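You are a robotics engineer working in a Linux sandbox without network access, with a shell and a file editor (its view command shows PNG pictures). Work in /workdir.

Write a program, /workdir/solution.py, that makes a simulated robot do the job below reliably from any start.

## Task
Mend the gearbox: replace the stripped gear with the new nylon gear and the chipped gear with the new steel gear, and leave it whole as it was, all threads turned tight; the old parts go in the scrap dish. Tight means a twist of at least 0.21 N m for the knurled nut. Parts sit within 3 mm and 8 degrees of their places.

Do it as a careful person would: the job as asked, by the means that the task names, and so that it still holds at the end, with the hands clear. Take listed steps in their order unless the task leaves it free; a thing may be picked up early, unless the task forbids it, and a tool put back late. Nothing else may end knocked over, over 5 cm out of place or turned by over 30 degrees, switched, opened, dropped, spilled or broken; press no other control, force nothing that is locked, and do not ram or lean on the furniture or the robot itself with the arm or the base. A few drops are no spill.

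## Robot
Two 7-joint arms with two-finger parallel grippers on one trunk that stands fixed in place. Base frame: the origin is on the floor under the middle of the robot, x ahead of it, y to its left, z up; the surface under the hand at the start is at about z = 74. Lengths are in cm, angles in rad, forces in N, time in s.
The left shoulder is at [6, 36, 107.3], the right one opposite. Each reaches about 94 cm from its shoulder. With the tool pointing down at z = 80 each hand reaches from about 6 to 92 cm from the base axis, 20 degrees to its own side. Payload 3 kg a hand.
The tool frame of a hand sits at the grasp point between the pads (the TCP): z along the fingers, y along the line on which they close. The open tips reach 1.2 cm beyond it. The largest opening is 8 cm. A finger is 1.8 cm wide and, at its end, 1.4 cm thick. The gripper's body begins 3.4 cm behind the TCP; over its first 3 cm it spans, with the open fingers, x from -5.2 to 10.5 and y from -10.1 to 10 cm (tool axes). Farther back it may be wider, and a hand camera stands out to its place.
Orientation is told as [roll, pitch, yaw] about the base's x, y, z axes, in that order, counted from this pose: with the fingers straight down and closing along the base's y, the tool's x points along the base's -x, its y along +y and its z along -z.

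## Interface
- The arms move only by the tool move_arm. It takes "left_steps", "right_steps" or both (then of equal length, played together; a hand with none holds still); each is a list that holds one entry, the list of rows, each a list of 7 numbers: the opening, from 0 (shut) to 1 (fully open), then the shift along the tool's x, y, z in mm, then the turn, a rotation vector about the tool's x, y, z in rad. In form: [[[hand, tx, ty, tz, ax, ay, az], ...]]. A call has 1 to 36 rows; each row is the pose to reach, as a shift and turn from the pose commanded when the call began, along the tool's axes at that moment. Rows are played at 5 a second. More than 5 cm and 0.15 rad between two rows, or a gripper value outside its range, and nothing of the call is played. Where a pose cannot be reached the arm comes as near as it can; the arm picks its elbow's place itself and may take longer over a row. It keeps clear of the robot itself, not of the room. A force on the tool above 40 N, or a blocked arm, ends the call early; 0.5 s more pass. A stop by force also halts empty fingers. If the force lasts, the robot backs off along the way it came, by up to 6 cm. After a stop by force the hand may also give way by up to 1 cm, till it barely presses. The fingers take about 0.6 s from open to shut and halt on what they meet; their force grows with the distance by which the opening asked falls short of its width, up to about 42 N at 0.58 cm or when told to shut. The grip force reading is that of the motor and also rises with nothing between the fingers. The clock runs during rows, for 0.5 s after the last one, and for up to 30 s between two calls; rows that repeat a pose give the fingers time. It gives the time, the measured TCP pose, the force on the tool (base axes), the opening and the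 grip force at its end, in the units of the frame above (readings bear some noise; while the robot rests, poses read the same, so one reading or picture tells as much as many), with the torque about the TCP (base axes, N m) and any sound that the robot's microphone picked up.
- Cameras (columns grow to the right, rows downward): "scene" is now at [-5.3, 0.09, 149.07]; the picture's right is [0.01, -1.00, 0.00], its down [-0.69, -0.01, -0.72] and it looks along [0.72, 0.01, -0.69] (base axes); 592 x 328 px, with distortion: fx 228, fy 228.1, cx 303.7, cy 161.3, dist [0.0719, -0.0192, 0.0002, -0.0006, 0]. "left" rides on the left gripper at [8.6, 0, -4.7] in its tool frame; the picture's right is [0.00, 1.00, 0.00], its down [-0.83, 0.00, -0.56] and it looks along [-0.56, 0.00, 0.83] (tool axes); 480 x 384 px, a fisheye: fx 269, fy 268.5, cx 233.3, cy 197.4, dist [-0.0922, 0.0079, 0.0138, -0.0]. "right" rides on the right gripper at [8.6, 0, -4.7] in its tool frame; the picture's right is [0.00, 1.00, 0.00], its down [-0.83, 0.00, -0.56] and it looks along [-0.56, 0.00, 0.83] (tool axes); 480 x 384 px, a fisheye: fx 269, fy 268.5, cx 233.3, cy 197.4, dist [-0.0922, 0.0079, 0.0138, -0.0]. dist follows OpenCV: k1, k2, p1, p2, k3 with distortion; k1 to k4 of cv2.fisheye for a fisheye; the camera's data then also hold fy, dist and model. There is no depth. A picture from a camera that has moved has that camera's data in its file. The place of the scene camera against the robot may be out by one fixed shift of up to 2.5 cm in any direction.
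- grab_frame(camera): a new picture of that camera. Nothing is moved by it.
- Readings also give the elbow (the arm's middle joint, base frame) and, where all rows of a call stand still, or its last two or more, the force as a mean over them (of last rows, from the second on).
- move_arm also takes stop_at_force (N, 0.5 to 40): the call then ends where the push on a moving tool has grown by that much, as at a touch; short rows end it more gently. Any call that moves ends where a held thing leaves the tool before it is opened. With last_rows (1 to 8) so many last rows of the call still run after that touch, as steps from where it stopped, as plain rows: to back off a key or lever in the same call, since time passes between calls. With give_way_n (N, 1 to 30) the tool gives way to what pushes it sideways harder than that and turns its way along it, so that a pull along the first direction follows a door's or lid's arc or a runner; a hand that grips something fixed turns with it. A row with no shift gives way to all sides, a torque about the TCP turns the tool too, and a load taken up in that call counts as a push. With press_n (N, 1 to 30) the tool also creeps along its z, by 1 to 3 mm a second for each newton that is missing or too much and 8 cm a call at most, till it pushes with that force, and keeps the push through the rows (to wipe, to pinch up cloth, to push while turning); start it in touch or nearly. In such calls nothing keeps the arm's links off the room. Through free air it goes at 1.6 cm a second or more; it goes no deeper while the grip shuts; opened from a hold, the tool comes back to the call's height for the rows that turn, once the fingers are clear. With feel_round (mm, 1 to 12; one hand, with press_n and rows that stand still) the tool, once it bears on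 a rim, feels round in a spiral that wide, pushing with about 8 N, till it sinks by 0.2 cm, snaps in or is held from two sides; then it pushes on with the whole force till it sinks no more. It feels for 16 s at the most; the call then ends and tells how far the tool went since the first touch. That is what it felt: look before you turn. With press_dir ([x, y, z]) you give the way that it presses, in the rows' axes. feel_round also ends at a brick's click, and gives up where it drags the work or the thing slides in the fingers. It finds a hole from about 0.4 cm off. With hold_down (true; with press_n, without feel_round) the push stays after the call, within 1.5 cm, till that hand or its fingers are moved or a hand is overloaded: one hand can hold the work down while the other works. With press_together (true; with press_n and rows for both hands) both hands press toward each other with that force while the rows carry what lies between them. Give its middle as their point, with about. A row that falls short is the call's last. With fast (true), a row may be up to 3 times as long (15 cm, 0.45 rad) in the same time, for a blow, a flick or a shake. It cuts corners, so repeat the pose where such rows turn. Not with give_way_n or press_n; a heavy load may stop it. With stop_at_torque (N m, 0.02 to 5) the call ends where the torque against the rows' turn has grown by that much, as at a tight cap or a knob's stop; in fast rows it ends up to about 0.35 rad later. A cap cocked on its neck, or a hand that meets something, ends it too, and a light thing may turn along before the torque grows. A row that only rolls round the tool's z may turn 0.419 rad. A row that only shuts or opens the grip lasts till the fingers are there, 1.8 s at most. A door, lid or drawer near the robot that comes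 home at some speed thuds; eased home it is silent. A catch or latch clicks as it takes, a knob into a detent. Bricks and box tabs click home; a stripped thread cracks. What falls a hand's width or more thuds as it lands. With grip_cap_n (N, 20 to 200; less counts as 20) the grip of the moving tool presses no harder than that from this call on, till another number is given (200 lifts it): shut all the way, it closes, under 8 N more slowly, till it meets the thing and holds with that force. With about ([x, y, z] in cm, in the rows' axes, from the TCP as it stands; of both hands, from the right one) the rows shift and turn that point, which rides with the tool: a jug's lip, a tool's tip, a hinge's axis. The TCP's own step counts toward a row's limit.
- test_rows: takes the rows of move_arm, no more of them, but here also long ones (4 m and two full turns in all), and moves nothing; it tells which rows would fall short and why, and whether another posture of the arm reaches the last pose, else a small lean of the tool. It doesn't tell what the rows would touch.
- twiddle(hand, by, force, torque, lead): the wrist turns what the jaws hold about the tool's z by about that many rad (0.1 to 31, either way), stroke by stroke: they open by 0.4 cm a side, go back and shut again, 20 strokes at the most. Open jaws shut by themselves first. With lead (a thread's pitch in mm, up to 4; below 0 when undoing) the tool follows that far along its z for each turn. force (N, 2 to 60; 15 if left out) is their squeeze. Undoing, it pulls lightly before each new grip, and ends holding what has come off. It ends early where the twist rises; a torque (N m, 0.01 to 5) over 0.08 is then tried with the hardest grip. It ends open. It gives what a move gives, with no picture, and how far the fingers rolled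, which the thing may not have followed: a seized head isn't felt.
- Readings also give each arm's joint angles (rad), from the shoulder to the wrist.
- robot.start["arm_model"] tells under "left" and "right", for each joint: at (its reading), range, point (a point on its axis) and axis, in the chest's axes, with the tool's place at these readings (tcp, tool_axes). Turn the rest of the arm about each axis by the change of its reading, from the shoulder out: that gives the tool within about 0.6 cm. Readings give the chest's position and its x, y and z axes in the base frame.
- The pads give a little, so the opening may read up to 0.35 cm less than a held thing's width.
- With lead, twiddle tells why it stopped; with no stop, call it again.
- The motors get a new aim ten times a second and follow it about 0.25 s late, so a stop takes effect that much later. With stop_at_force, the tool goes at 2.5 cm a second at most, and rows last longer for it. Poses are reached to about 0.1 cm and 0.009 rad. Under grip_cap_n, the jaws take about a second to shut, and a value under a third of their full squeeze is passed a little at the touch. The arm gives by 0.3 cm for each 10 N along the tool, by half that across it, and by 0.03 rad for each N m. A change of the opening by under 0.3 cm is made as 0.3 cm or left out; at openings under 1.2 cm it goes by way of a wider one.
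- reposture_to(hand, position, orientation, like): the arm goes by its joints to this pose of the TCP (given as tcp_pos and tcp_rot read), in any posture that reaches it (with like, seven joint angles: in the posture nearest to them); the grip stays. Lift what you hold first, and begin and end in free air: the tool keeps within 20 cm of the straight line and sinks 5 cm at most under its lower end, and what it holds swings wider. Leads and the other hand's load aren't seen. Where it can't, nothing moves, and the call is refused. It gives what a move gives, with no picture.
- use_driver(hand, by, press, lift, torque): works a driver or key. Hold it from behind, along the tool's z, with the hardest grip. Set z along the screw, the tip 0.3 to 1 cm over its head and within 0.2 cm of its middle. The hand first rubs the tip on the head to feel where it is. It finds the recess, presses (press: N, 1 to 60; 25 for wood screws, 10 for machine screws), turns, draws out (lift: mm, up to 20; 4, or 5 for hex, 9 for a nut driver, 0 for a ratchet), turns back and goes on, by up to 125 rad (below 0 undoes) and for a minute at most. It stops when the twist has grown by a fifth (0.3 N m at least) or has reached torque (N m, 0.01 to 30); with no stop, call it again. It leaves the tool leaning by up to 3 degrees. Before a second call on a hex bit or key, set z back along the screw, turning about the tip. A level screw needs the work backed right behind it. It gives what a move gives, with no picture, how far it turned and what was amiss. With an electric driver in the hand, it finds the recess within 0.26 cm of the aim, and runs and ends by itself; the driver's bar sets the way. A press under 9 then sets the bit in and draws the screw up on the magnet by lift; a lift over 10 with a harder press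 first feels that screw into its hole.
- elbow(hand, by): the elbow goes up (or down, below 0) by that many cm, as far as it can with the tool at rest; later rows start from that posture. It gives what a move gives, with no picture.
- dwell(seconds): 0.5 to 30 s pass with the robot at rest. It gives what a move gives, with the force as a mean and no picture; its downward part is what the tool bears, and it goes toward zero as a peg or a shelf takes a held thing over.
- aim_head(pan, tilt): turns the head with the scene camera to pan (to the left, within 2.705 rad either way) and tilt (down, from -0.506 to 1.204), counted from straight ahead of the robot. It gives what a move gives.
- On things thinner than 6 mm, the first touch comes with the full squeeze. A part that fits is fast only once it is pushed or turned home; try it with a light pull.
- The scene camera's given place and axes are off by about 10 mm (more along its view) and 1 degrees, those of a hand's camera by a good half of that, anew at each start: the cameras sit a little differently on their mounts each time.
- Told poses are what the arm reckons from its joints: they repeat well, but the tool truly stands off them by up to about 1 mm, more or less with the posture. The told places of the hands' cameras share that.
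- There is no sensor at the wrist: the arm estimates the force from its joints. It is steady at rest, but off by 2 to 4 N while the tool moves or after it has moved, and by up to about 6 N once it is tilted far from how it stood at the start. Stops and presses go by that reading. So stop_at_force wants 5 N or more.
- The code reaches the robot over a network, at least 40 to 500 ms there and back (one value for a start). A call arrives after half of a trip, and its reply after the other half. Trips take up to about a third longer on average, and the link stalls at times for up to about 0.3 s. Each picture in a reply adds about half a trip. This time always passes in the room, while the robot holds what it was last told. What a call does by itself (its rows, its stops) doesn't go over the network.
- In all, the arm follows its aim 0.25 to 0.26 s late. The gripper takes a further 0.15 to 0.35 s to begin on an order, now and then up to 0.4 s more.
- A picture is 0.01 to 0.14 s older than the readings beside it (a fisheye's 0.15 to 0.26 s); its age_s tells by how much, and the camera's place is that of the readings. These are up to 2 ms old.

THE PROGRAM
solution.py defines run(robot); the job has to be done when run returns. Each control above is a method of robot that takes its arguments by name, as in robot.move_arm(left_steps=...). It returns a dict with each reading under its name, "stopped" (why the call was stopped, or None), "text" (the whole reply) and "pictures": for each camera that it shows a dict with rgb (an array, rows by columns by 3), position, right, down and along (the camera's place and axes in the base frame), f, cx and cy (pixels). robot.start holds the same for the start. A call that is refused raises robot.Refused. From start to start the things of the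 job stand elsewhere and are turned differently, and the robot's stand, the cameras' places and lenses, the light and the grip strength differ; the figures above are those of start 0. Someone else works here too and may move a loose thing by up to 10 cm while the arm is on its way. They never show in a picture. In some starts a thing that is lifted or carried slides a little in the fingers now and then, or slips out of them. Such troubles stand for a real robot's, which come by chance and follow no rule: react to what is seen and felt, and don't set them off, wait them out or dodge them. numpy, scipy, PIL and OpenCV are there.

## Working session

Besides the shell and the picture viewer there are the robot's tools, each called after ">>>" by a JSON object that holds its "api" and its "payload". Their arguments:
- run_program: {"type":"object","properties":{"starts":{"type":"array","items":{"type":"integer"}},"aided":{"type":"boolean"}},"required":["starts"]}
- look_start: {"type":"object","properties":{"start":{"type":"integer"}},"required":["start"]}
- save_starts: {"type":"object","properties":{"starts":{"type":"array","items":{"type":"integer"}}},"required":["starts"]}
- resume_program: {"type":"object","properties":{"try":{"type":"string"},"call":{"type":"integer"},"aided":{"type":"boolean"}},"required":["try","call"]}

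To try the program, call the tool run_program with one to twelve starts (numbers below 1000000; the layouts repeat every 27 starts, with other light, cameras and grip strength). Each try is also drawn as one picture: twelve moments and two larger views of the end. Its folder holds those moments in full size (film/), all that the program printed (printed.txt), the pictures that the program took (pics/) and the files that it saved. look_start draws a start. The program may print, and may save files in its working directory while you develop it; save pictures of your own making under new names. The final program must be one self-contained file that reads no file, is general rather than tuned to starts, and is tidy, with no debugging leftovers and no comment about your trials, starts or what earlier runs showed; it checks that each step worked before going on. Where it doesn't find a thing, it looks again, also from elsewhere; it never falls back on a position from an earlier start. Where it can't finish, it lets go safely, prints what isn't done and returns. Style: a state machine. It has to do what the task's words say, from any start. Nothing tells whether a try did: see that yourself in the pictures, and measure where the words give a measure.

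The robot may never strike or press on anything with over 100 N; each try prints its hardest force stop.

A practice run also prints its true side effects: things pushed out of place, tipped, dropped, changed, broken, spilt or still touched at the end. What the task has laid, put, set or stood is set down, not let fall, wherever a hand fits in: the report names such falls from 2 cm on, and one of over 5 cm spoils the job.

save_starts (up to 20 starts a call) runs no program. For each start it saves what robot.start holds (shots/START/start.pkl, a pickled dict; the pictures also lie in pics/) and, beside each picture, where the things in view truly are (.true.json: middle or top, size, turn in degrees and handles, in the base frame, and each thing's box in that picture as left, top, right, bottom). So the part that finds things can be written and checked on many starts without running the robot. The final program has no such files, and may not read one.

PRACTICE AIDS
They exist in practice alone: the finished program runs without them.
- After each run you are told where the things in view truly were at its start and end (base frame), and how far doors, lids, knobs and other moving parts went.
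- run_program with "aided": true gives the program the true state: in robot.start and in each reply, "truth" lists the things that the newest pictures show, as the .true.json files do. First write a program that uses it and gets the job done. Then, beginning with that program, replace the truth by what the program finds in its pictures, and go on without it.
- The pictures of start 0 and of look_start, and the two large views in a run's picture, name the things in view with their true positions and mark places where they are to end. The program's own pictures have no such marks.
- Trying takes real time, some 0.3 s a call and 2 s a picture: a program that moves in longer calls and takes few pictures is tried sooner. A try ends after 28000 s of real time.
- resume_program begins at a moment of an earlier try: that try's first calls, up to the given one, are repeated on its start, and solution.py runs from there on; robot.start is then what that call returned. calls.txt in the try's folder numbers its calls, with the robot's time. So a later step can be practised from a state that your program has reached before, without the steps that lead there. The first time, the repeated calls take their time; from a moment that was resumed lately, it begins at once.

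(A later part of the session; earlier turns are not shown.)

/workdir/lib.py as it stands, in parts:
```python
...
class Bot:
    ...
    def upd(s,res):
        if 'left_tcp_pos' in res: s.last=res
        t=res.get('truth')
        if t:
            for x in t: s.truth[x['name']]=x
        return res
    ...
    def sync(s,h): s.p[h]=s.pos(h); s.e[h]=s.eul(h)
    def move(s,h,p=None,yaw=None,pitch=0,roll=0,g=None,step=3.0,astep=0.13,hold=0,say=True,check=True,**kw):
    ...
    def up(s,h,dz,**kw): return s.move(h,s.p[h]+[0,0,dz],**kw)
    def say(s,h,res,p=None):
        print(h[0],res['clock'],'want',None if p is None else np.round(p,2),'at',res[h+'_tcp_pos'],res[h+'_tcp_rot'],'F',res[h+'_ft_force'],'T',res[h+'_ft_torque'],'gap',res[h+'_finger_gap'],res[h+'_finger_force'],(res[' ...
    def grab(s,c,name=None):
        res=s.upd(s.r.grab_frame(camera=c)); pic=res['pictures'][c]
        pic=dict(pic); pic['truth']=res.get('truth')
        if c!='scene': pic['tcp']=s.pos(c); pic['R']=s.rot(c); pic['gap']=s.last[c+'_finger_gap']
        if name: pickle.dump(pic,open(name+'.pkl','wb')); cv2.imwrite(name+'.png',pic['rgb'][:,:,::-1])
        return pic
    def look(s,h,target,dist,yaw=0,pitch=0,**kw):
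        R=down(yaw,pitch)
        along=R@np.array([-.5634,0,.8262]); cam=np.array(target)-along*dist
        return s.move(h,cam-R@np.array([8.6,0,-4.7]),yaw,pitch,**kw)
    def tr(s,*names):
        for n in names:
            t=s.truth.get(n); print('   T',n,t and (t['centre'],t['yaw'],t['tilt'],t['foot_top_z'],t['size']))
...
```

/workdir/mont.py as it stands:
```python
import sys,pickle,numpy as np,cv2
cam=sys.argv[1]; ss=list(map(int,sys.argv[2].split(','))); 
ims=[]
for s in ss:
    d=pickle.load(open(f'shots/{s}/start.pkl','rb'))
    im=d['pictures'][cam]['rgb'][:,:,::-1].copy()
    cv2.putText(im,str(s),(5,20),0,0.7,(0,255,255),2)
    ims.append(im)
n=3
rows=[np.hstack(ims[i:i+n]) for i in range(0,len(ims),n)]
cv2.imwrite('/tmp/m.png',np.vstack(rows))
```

```bash
cd /workdir; cut -c1-300 runs/013_start7/printed.txt | head -24; tail -1 runs/013_start7/calls.txt
```

```text
steel gear off (0, 0) act [-0.04  0.1 ] {'hold': 2, 'press_n': 8, 'feel_round': 4} 
   -> z 82.15 [ 0.   -0.06] [-0.007, 0.005, -0.599] [0.8, 0.7, -1.0] [51.1, -6.9, 80.1] -139.0 0 [56.1, -1.0, 79.6] -124.0 10.8 13.1 
     stopped in row 3 (left hand): it sank and bears again, or is held from two sides; the commanded pose is now the measured one the left tool went since the first touch: [0.02, -0.02, -0.03]
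l 538.2 want [51.2  -6.96 82.15] at [51.2, -6.97, 82.16] [-0.002, -0.004, -0.599] F [1.3, 0.2, 0.9] T [-0.09, 0.29, 0.04] gap 4.0 0.1  
l 540.4 want [51.2  -6.96 93.15] at [51.18, -6.93, 93.1] [-0.002, -0.004, -0.599] F [1.7, 0.7, -0.7] T [-0.2, 0.12, -0.1] gap 4.0 0.1  
   T steel gear ([51.1, -6.9, 80.1], -139.0, 0, [78.7, 81.5], [6.7, 6.7, 2.8])
   T nylon gear ([53.7, -3.1, 78.9], -135.0, 0, [77.0, 80.8], [4.8, 4.8, 3.8])
l 544.1 want [ 45.  35. 105.] at [44.97, 35.05, 104.91] [-0.005, -0.004, 0.0] F [0.6, -0.6, 0.2] T [0.04, -0.04, -0.09] gap 4.0 0.0  
r 547.0 want [ 36. -12.  92.] at [35.88, -11.99, 92.03] [-0.005, -0.003, -0.595] F [-1.0, 0.4, 1.6] T [0.06, -0.2, 0.06] gap 5.6 0.1  
r 549.4 want [ 35.95 -12.05  78.95] at [35.94, -12.07, 78.91] [-0.003, -0.002, -0.59] F [-1.5, 2.7, 2.6] T [-0.2, -0.28, 0.3] gap 5.6 0.1  
r 551.2 want [ 35.95 -12.05  78.95] at [35.94, -12.1, 78.9] [0.0, -0.002, -0.592] F [-1.4, 2.2, 2.8] T [-0.14, -0.36, 0.25] gap 3.58 36.9  
r 552.6 want [ 35.95 -12.05  90.95] at [35.94, -12.09, 90.94] [-0.007, 0.0, -0.592] F [0.1, 2.6, -4.3] T [-0.2, -0.04, -0.01] gap 3.58 36.8  
r 554.4 want [51.2 -6.9 91. ] at [51.2, -6.92, 90.97] [-0.003, -0.002, -0.591] F [-0.9, 1.9, -2.8] T [-0.14, -0.01, 0.06] gap 3.58 37.1  
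   T gearbox cover ([52.5, -5.6, 88.7], -124.0, 0, [86.1, 91.3], [15.2, 9.6, 5.2])
gearbox cover off (0, 0) act [-0.01 -0.06] {'hold': 2, 'press_n': 8, 'feel_round': 4} 
   -> z 83.43 [-0.14 -0.07] [0.0, 0.0, -0.592] [-0.4, 4.0, -3.1] [52.4, -5.6, 81.2] -124.0 0 [56.1, -1.0, 79.6] -124.0 10.8 13.5 
     stopped in row 3 (right hand): it sank and bears again, or is held from two sides; the commanded pose is now the measured one the right tool went since the first touch: [-0.06, -0.08, -0.06]
gearbox cover off (0.2, 0) act [ 0.2  -0.07] {'hold': 2, 'press_n': 8, 'feel_round': 4} 
   -> z 83.41 [-0.04 -0.06] [0.0, -0.002, -0.592] [0.1, 1.6, -2.0] [52.5, -5.5, 81.2] -124.0 0 [56.1, -1.0, 79.6] -124.0 7.3 8.4 
     stopped in row 3 (right hand): it sank and bears again, or is held from two sides; the commanded pose is now the measured one the right tool went since the first touch: [-0.21, -0.05, -3.3]
gearbox cover off (0, 0) act [-0.06 -0.05] {'hold': 2, 'press_n': 8, 'feel_round': 4} 
   -> z 83.36 [-0.11 -0.07] [0.0, -0.001, -0.578] [1.6, 3.6, -1.1] [52.4, -5.6, 81.2] -124.0 0 [56.1, -1.0, 79.6] -124.0 9.2 11.3 
     stopped in row 3 (right hand): it sank and bears again, or is held from two sides; the commanded pose is now the measured one the right tool went since the first touch: [-0.07, -0.08, -0.05]
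gearbox cover off (0, 0) act [ 0.   -0.05] {'hold': 2, 'press_n': 8, 'feel_round': 4} 
255 633.0 s grab_frame
```

```bash
cd /workdir; cat > solution.py <<'E'
import sys,os
sys.path.insert(0,'/workdir')
from lib import *
def run(robot):
    b=Bot(robot); h='right'; t0=time.time()
    S=np.array([51.2,-6.9,0]); Z=np.array([0,0,1.])
    b.move(h,g=.7,hold=2); b.up(h,9,step=1.5)
    N=np.array([45.1,-25,0])
    b.move(h,N+88*Z,0,g=.7); b.move(h,N+[.25,0,75.6],step=1.5); b.move(h,g=0,hold=3); b.up(h,14)
    b.grab(h,'nutheld'); b.tr('knurled nut')
    b.move(h,S+89*Z,1.0); b.move(h,S+87.3*Z,hold=1)
    b.grab(h,'nutover'); b.tr('knurled nut')
    r=b.move(h,hold=2,press_n=8,feel_round=4); print(r['text'])
    b.grab(h,'nuton'); b.tr('knurled nut')
    for i in range(6):
        t0=time.time()
        r=b.upd(robot.twiddle(hand=h,by=20,force=20,lead=1.25,torque=0.3)); b.say(h,r); print(r['stopped'],time.time()-t0)
        b.grab(h,f'a2{i}'); b.tr('knurled nut','gear case')
        if r['stopped']: break
E
```

```text
(no output)
```

>>> {"api": "resume_program", "payload": {"try": "runs/013_start7", "call": 255, "aided": true}}

```text
start 7: the program ran to its end; ended at 819 s after 18 calls; force stops 0; side effects: none; picture: runs/014_start7/film.png
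truly, at the start (base frame, cm): gear case middle [56.1, -1.0, 79.6], turned -124.0 degrees; nylon gear middle [65.2, 21.7, 75.9], turned -61.0 degrees; steel gear middle [54.3, 30.0, 75.4], turned -102.0 degrees; gearbox cover middle [52.5, -5.5, 81.2], turned -124.0 degrees; knurled nut middle [51.2, -6.9, 84.7], turned -124.0 degrees; scrap top [63.0, -28.0, 74.4], turned -90.0 degrees; scrap dish middle [63.0, -28.0, 75.1], turned -90.0 degrees; leaflet middle [92.5, 1.2, 87.3], turned -99.0 degrees
truly, at the end (base frame, cm): gear case middle [56.0, -1.1, 79.6], turned -124.0 degrees; nylon gear middle [53.6, -3.2, 78.9], turned -135.0 degrees; steel gear middle [51.1, -7.0, 80.1], turned -139.0 degrees; gearbox cover middle [52.4, -5.6, 81.2], turned -124.0 degrees; knurled nut middle [51.1, -7.0, 84.7], turned -92.0 degrees; stripped gear middle [58.6, -30.0, 76.3], turned -48.0 degrees; chipped gear middle [63.0, -24.7, 76.8], turned -89.0 degrees; scrap top [63.0, -28.0, 74.4], turned -90.0 degrees; scrap dish middle [63.0, -28.0, 75.1], turned -90.0 degrees; leaflet middle [92.5, 1.2, 87.3], turned -99.0 degrees
] F [0.0, 2.3, 0.8] T [-0.13, -0.02, 0.16] gap 2.87 36.9 stopped in row 3 (right hand): it sank and bears again, or is held from two sides; the commanded pose is now the measured one the right tool went since the first touch: [0.0, 0.0, 0.0]
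clock: 654.9
left_tcp_pos: [44.98, 34.99, 104.89]
left_tcp_rot: [-0.004, -0.003, 0.0]
left_ft_force: [1.4, 1.2, -0.4]
left_mean force: [1.11, -0.78, 0.91]
left_ft_torque: [-0.24, 0.3, 0.0]
left_finger_gap: 4.0
left_finger_force: 0.0
left_joint angles: [0.042, -0.461, -0.016, 2.601, -0.003, 1.0, 0.03]
left_elbow: [-0.69, 36.4, 139.3]
right_tcp_pos: [51.21, -6.79, 86.12]
right_tcp_rot: [-0.001, -0.009, 0.99]
right_ft_force: [0.0, 2.3, 0.8]
right_mean force: [0.16, 3.44, 6.27]
right_ft_torque: [-0.13, -0.02, 0.16]
right_finger_gap: 2.87
right_finger_force: 36.9
right_joint angles: [-0.054, 0.38, 0.607, 2.26, -0.384, 0.59, -0.15]
right_elbow: [24.22, -32.3, 134.08]
right joints allow a turn about the tool's z of: [2.443, -3.84]
the right tool went since the first touch: [0.0, 0.0, 0.0]
chest position: [-0.01, 0.02, 107.3]
chest axes: [[1.0, -0.0001, 0.0], [0.0001, 1.0, -0.0001], [0.0, 0.0001, 1.0]]
head pan, tilt: [-0.056, 0.848]
stopped in row 3 (right hand): it sank and bears again, or is held from two sides; the commanded pose is now the measured one
   T knurled nut ([51.1, -6.9, 85.5], -78.0, 0, [84.5, 86.4], [3.0, 3.0, 1.9])
r 718.8 want None at [51.09, -6.96, 85.81] [0.003, -0.014, -1.12] F [-0.1, 2.1, -0.6] T [-0.15, 0.05, 0.15] gap 4.48 0.1  fingers rolled: 17.802|strokes: 7
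None 63.35977101325989
   T knurled nut ([51.1, -6.9, 85.1], -19.0, 0, [84.2, 86.1], [3.0, 3.0, 1.9])
   T gear case ([56.1, -1.1, 79.6], -124.0, 0, [74.0, 85.1], [26.7, 10.6, 11.1])
r 783.2 want None at [51.11, -6.94, 85.54] [-0.005, -0.021, -1.831] F [-1.6, 2.9, -0.6] T [-0.2, -0.18, 0.02] gap 4.48 0.0  fingers rolled: 16.406|strokes: 6
None 70.74193859100342
   T knurled nut ([51.1, -6.9, 84.8], 120.0, 0, [83.9, 85.8], [3.0, 3.0, 1.9])
   T gear case ([56.1, -1.1, 79.6], -124.0, 0, [74.0, 85.1], [26.7, 10.6, 11.1])
r 818.7 want None at [51.1, -6.97, 85.47] [0.009, 0.013, 1.714] F [-0.2, 3.4, 0.6] T [-0.24, 0.08, 0.11] gap 4.54 0.1 the twist at the wrist rose to the torque asked for fingers rolled: 3.648|strokes: 4
the twist at the wrist rose to the torque asked for 37.99688363075256
   T knurled nut ([51.1, -7.0, 84.7], -92.0, 0, [83.8, 85.7], [3.0, 3.0, 1.9])
   T gear case ([56.0, -1.1, 79.6], -124.0, 0, [74.0, 85.1], [26.7, 10.6, 11.1])
```

```bash
cd /workdir; cut -c1-300 runs/014_start7/printed.txt | grep -v '^left\|^chest'; tail -9 runs/014_start7/calls.txt
```

```text
r 634.3 want [51.13 -6.99 83.3 ] at [51.14, -7.0, 83.31] [0.0, -0.002, -0.598] F [-1.5, 1.3, -0.7] T [-0.1, -0.17, 0.1] gap 5.59 0.0  
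r 636.1 want [51.13 -6.99 92.3 ] at [51.1, -6.99, 92.33] [0.0, -0.002, -0.601] F [-1.7, 1.6, -1.4] T [-0.03, -0.16, 0.0] gap 5.59 0.0  
r 638.2 want [ 45.1 -25.   88. ] at [45.06, -25.09, 87.98] [0.003, -0.002, 0.002] F [-0.7, 2.8, -0.3] T [-0.16, 0.07, 0.12] gap 5.59 0.1  
r 640.6 want [ 45.35 -25.    75.6 ] at [45.34, -25.08, 75.58] [0.002, 0.0, 0.0] F [-0.8, 1.6, 0.8] T [-0.08, -0.03, 0.15] gap 5.59 0.1  
r 642.4 want [ 45.35 -25.    75.6 ] at [45.3, -25.08, 75.56] [0.002, 0.0, 0.0] F [-0.8, 1.8, 0.7] T [-0.06, -0.03, 0.15] gap 2.87 37.4  
r 644.0 want [ 45.35 -25.    89.6 ] at [45.26, -24.94, 89.59] [0.002, 0.001, 0.0] F [0.2, 1.7, -0.8] T [-0.03, 0.02, 0.1] gap 2.87 36.8  
   T knurled nut ([45.0, -24.9, 89.0], -135.0, 0, [88.0, 90.0], [3.0, 3.0, 1.9])
r 646.4 want [51.2 -6.9 89. ] at [51.19, -6.97, 88.98] [0.002, 0.0, 0.996] F [-1.7, 2.2, -1.2] T [-0.15, -0.15, 0.04] gap 2.87 36.8  
r 647.4 want [51.2 -6.9 87.3] at [51.18, -6.94, 87.34] [0.002, 0.0, 0.993] F [1.5, 2.9, 0.1] T [-0.16, 0.23, 0.19] gap 2.87 36.9  
   T knurled nut ([51.0, -7.1, 86.7], -78.0, 0, [85.8, 87.7], [3.0, 3.0, 1.9])
r 654.9 want [51.2 -6.9 87.3] at [51.21, -6.79, 86.12] [-0.001, -0.009, 0.99] F [0.0, 2.3, 0.8] T [-0.13, -0.02, 0.16] gap 2.87 36.9 stopped in row 3 (right hand): it sank and bears again, or is held from two sides; the commanded pose is now the measured one the right tool went since the first touch
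clock: 654.9
right_tcp_pos: [51.21, -6.79, 86.12]
right_tcp_rot: [-0.001, -0.009, 0.99]
right_ft_force: [0.0, 2.3, 0.8]
right_mean force: [0.16, 3.44, 6.27]
right_ft_torque: [-0.13, -0.02, 0.16]
right_finger_gap: 2.87
right_finger_force: 36.9
right_joint angles: [-0.054, 0.38, 0.607, 2.26, -0.384, 0.59, -0.15]
right_elbow: [24.22, -32.3, 134.08]
right joints allow a turn about the tool's z of: [2.443, -3.84]
the right tool went since the first touch: [0.0, 0.0, 0.0]
head pan, tilt: [-0.056, 0.848]
stopped in row 3 (right hand): it sank and bears again, or is held from two sides; the commanded pose is now the measured one
   T knurled nut ([51.1, -6.9, 85.5], -78.0, 0, [84.5, 86.4], [3.0, 3.0, 1.9])
r 718.8 want None at [51.09, -6.96, 85.81] [0.003, -0.014, -1.12] F [-0.1, 2.1, -0.6] T [-0.15, 0.05, 0.15] gap 4.48 0.1  fingers rolled: 17.802|strokes: 7
None 63.35977101325989
   T knurled nut ([51.1, -6.9, 85.1], -19.0, 0, [84.2, 86.1], [3.0, 3.0, 1.9])
   T gear case ([56.1, -1.1, 79.6], -124.0, 0, [74.0, 85.1], [26.7, 10.6, 11.1])
r 783.2 want None at [51.11, -6.94, 85.54] [-0.005, -0.021, -1.831] F [-1.6, 2.9, -0.6] T [-0.2, -0.18, 0.02] gap 4.48 0.0  fingers rolled: 16.406|strokes: 6
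None 70.74193859100342
   T knurled nut ([51.1, -6.9, 84.8], 120.0, 0, [83.9, 85.8], [3.0, 3.0, 1.9])
   T gear case ([56.1, -1.1, 79.6], -124.0, 0, [74.0, 85.1], [26.7, 10.6, 11.1])
r 818.7 want None at [51.1, -6.97, 85.47] [0.009, 0.013, 1.714] F [-0.2, 3.4, 0.6] T [-0.24, 0.08, 0.11] gap 4.54 0.1 the twist at the wrist rose to the torque asked for fingers rolled: 3.648|strokes: 4
the twist at the wrist rose to the torque asked for 37.99688363075256
   T knurled nut ([51.1, -7.0, 84.7], -92.0, 0, [83.8, 85.7], [3.0, 3.0, 1.9])
   T gear case ([56.0, -1.1, 79.6], -124.0, 0, [74.0, 85.1], [26.7, 10.6, 11.1])
265 647.5 s grab_frame
266 654.9 s move_arm
267 655.0 s grab_frame
268 718.8 s twiddle
269 718.9 s grab_frame
270 783.2 s twiddle
271 783.3 s grab_frame
272 818.7 s twiddle
273 818.8 s grab_frame
```

```bash
cd /workdir; cat > geo.py <<'E'
import json,pickle,numpy as np
def truth(s):
    T={}
    for c in ['scene','left','right']:
        for t in json.load(open(f'shots/{s}/pics/000_{c}.true.json'))['things']: T[t['name']]=t
    return T
if __name__=='__main__':
  A=[]
  for s in range(27):
    T=truth(s)
    for k,v in truth(s+27).items() if s<13 else []: T.setdefault(k,v)
    n=np.array(T['knurled nut']['centre'][:2]); y=np.radians(T['gear case']['yaw'])
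    R=np.array([[np.cos(y),np.sin(y)],[-np.sin(y),np.cos(y)]])
    A.append([*(R@(np.array(T['gearbox cover']['centre'][:2])-n)),*(R@(np.array(T['gear case']['centre'][:2])-n))])
    def d(k): p=np.array(T[k]['centre'][:2]); return '%s L%.0f R%.0f'%(k[:5],np.hypot(*(p-[6,36])),np.hypot(*(p-[6,-36])))
    print(s,*[d(k) for k in['knurled nut','nylon gear','steel gear','scrap dish']],(T['leaflet']['centre'],T['leaflet']['yaw'],n) if 'leaflet' in T else '')
  print(np.mean(A,0),np.std(A,0))
E
python3 geo.py; python3 mont.py left 0,1,2,6,8,9,13,15,20,26,30,33
```

```text
0 knurl L75 R87 nylon L60 R74 steel L65 R99 scrap L86 R63 
1 knurl L77 R64 nylon L57 R73 steel L63 R86 scrap L93 R62 ([95.4, 1.7, 87.3], -89.0, array([ 65.5, -12.9]))
2 knurl L72 R68 nylon L54 R79 steel L74 R102 scrap L86 R63 ([99.1, 14.2, 87.3], -97.0, array([65.8, -3.4]))
3 knurl L72 R78 nylon L52 R68 steel L67 R93 scrap L83 R66 
4 knurl L83 R67 nylon L53 R65 steel L70 R92 scrap L93 R62 
5 knurl L89 R77 nylon L72 R85 steel L65 R89 scrap L96 R67 
6 knurl L70 R94 nylon L54 R82 steel L59 R95 scrap L72 R76 
7 knurl L62 R54 nylon L61 R83 steel L49 R82 scrap L86 R58 ([92.5, 1.2, 87.3], -99.0, array([51.2, -6.9]))
8 knurl L74 R61 nylon L77 R86 steel L76 R93 scrap L93 R67 ([96.9, 8.9, 87.3], -87.0, array([ 62. , -12.3]))
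9 knurl L66 R85 nylon L51 R76 steel L55 R89 scrap L86 R58 ([91.7, -1.4, 87.3], -96.0, array([69.9, 20.3]))
10 knurl L66 R57 nylon L60 R81 steel L61 R89 scrap L86 R58 
11 knurl L80 R67 nylon L60 R65 steel L68 R90 scrap L93 R62 
12 knurl L79 R71 nylon L48 R73 steel L65 R84 scrap L86 R58 ([91.5, 4.7, 87.3], -86.0, array([71.4, -7.5]))
13 knurl L80 R79 nylon L50 R84 steel L74 R103 scrap L82 R65 
14 knurl L76 R70 nylon L54 R75 steel L71 R99 scrap L86 R63 
15 knurl L65 R85 nylon L52 R80 steel L58 R91 scrap L70 R67 
16 knurl L75 R78 nylon L57 R74 steel L55 R82 scrap L93 R62 
17 knurl L71 R60 nylon L73 R87 steel L65 R93 scrap L100 R72 
18 knurl L79 R66 nylon L57 R73 steel L58 R83 scrap L93 R62 
19 knurl L85 R75 nylon L57 R71 steel L57 R82 scrap L62 R61 
20 knurl L63 R81 nylon L42 R76 steel L61 R101 scrap L79 R60 
21 knurl L78 R62 nylon L55 R69 steel L66 R88 scrap L89 R57 
22 knurl L77 R74 nylon L50 R56 steel L66 R80 scrap L83 R60 
23 knurl L70 R58 nylon L50 R69 steel L63 R90 scrap L89 R63 
24 knurl L81 R63 nylon L50 R64 steel L52 R78 scrap L89 R57 ([86.1, 2.8, 87.3], -90.0, array([ 66.5, -18.1]))
25 knurl L82 R76 nylon L63 R88 steel L73 R101 scrap L93 R67 
26 knurl L67 R81 nylon L53 R81 steel L55 R90 scrap L69 R62 ([93.6, 6.1, 87.3], -101.0, array([69.2, 14.2]))
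[-1.8986573   0.29847499 -7.65291848  0.78949653] [0.03856762 0.04799437 0.03456101 0.04912825]
```

View /tmp/m.png

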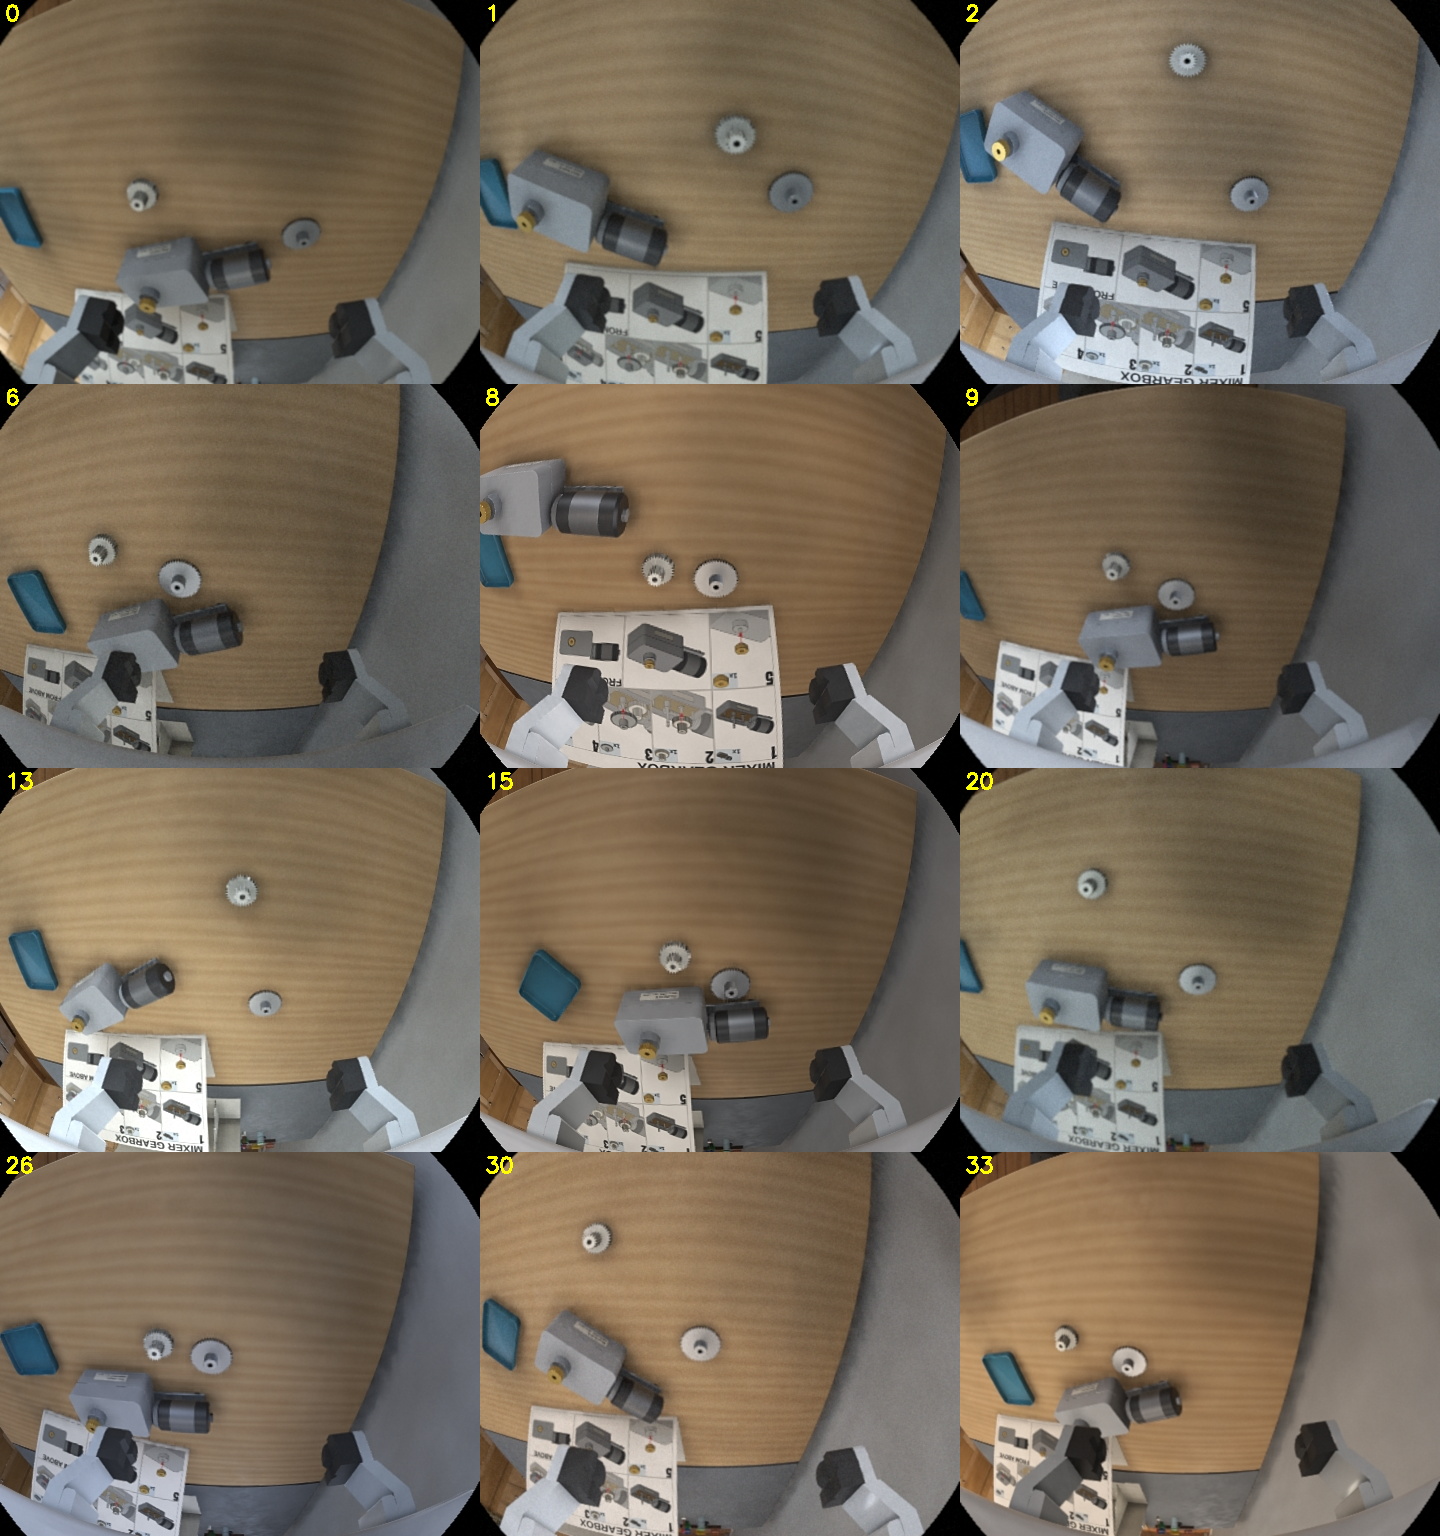

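```bash
cd /workdir; cat > col.py <<'E'
import numpy as np,cv2,pickle
from geo import truth
def proj(p,X):
    d=(np.asarray(X,float)-p['position'])@np.array([p['right'],p['down'],p['along']]).T
    r=np.hypot(d[...,0],d[...,1]); th=np.arctan2(r,d[...,2]); k=p['dist']
    s=th*(1+k[0]*th**2+k[1]*th**4+k[2]*th**6+k[3]*th**8)/np.maximum(r,1e-9)
    return np.stack([p['f']*s*d[...,0]+p['cx'],p['fy']*s*d[...,1]+p['cy']],-1)
import matplotlib; matplotlib.use('Agg')
E
python3 -c "import matplotlib; print(matplotlib.__version__)"; sed -i '$d' col.py; cat >> col.py <<'E'
if __name__=='__main__':
  D={}
  for s in range(40):
    T=truth(s); d=pickle.load(open(f'shots/{s}/start.pkl','rb'))
    for c in['left','right']:
        p=d['pictures'][c]; L=np.log(cv2.GaussianBlur(p['rgb'].astype(np.float32),(0,0),1)+4)
        F=np.dstack([L[...,0]-L[...,2],L[...,1]-(L[...,0]+L[...,2])/2,L[...,1]])
        reg=F[30:250,100:380].reshape(-1,3); ref=np.median(reg,0)
        D.setdefault('ref',[]).append(ref)
        m=reg[np.abs(reg[:,0]-ref[0])<.2]; D.setdefault('spread',[]).append((np.percentile(m,95,0)-np.percentile(m,5,0)))
        D.setdefault('lens',[]).append([p['f'],p['cx'],p['cy']])
        for n,off in[('gearbox cover',[-2.5,0,.8]),('knurled nut',[-.8,0,.7]),('nylon gear',[-.5,0,0]),('steel gear',[-1.7,0,-.6]),('scrap dish',[0,0,-.7])]:
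            if n not in T: continue
            u,v=proj(p,np.array(T[n]['centre'])+off)
            if 30<u<450 and 20<v<265:
                w=F[int(v)-1:int(v)+2,int(u)-1:int(u)+2].reshape(-1,3)
                D.setdefault(n,[]).append(np.median(w,0)-ref)
  np.set_printoptions(precision=2,suppress=True)
  for k,v in D.items(): print(k,len(v),*np.percentile(v,[0,10,50,90,100],0))
E
python3 col.py
```

```text
ref 80 [0.16 0.01 4.41] [0.36 0.03 4.51] [0.44 0.05 4.7 ] [0.52 0.06 4.84] [0.59 0.11 5.04]
spread 80 [0.05 0.01 0.19] [0.07 0.01 0.25] [0.08 0.02 0.33] [0.1  0.03 0.44] [0.14 0.03 0.53]
lens 80 [269.  233.3 197.4] [269.  233.3 197.4] [269.  233.3 197.4] [269.  233.3 197.4] [269.  233.3 197.4]
nylon gear 65 [-0.45 -0.04 -0.47] [-0.43 -0.04 -0.18] [-0.4  -0.03  0.1 ] [-0.35 -0.02  0.45] [-0.32 -0.01  0.56]
steel gear 59 [-0.56 -0.06 -0.43] [-0.51 -0.05 -0.21] [-0.47 -0.05  0.01] [-0.44 -0.04  0.3 ] [-0.41 -0.03  0.48]
gearbox cover 68 [-0.59 -0.06 -0.36] [-0.53 -0.06 -0.09] [-0.51 -0.05  0.17] [-0.47 -0.04  0.33] [0.32 0.16 0.39]
knurled nut 50 [-0.45 -0.05 -0.5 ] [-0.08  0.04 -0.15] [0.25 0.13 0.06] [0.38 0.16 0.37] [0.5  0.2  0.71]
scrap dish 50 [-1.37  0.05 -0.32] [-1.22  0.09 -0.27] [-1.15  0.13 -0.16] [-1.04  0.16 -0.03] [-0.85  0.21  0.12]Traceback (most recent call last):
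  File "<string>", line 1, in <module>
    import matplotlib; print(matplotlib.__version__)
    ^^^^^^^^^^^^^^^^^
ModuleNotFoundError: No module named 'matplotlib'
```

```bash
cd /workdir; cat > solution.py <<'E'
import sys,os
sys.path.insert(0,'/workdir')
from lib import *
SH={'left':np.array([6,36.]),'right':np.array([6,-36.])}
HOME={'left':[46,26,108],'right':[46,-24,108]}
def run(robot):
    b=Bot(robot)
    for h in ('left','right'):
        b.move(h,HOME[h],0,pitch=.1,hold=1,step=4,say=False)
    for h in ('left','right'): b.grab(h,'sv_'+h)
    b.grab('scene','sv_scene')
    n=np.array(b.truth['knurled nut']['centre'])
    h=min(SH,key=lambda h:np.linalg.norm(n[:2]-SH[h]))
    o='left' if h=='right' else 'right'
    b.move(o,[40,36 if o=='left' else -36,105],0,say=False,step=4)
    c=np.array(b.truth['gearbox cover']['centre']); c[2]=82
    rad=np.arctan2(*(c[:2]-SH[h])[::-1])*.5
    for i,(dy,d,pt) in enumerate([(0,27,0),(-1.0,21,0),(0,19,0),(1.0,21,0),(0,22,.3)]):
        try:
            b.look(h,c,d,rad+dy,pt,hold=1,step=4); b.grab(h,f'box{i}')
        except RuntimeError: b.sync(h)
    b.move(h,[40,36 if h=='left' else -36,105],0,say=False,step=4)
    for h,nm,ds in [('left','nylon gear',(22,17)),('left','steel gear',(22,17)),('right','scrap dish',(26,22))]:
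        c=np.array(b.truth[nm]['centre'])
        for i,(dy,d) in enumerate([(0,ds[0]),(-.8,ds[1]+2),(.8,ds[1]+2)]):
            try:
                b.look(h,c,d+1,dy,0,hold=1,step=4); b.grab(h,f'{nm[:5]}{i}')
            except RuntimeError: b.sync(h)
        b.move(h,[*b.p[h][:2],96],0,say=False,step=4)
        if nm!='nylon gear': b.move(h,[40,36 if h=='left' else -36,105],0,say=False,step=4)
    pickle.dump(b.truth,open('truth.pkl','wb'))
E
```

```text
(no output)
```

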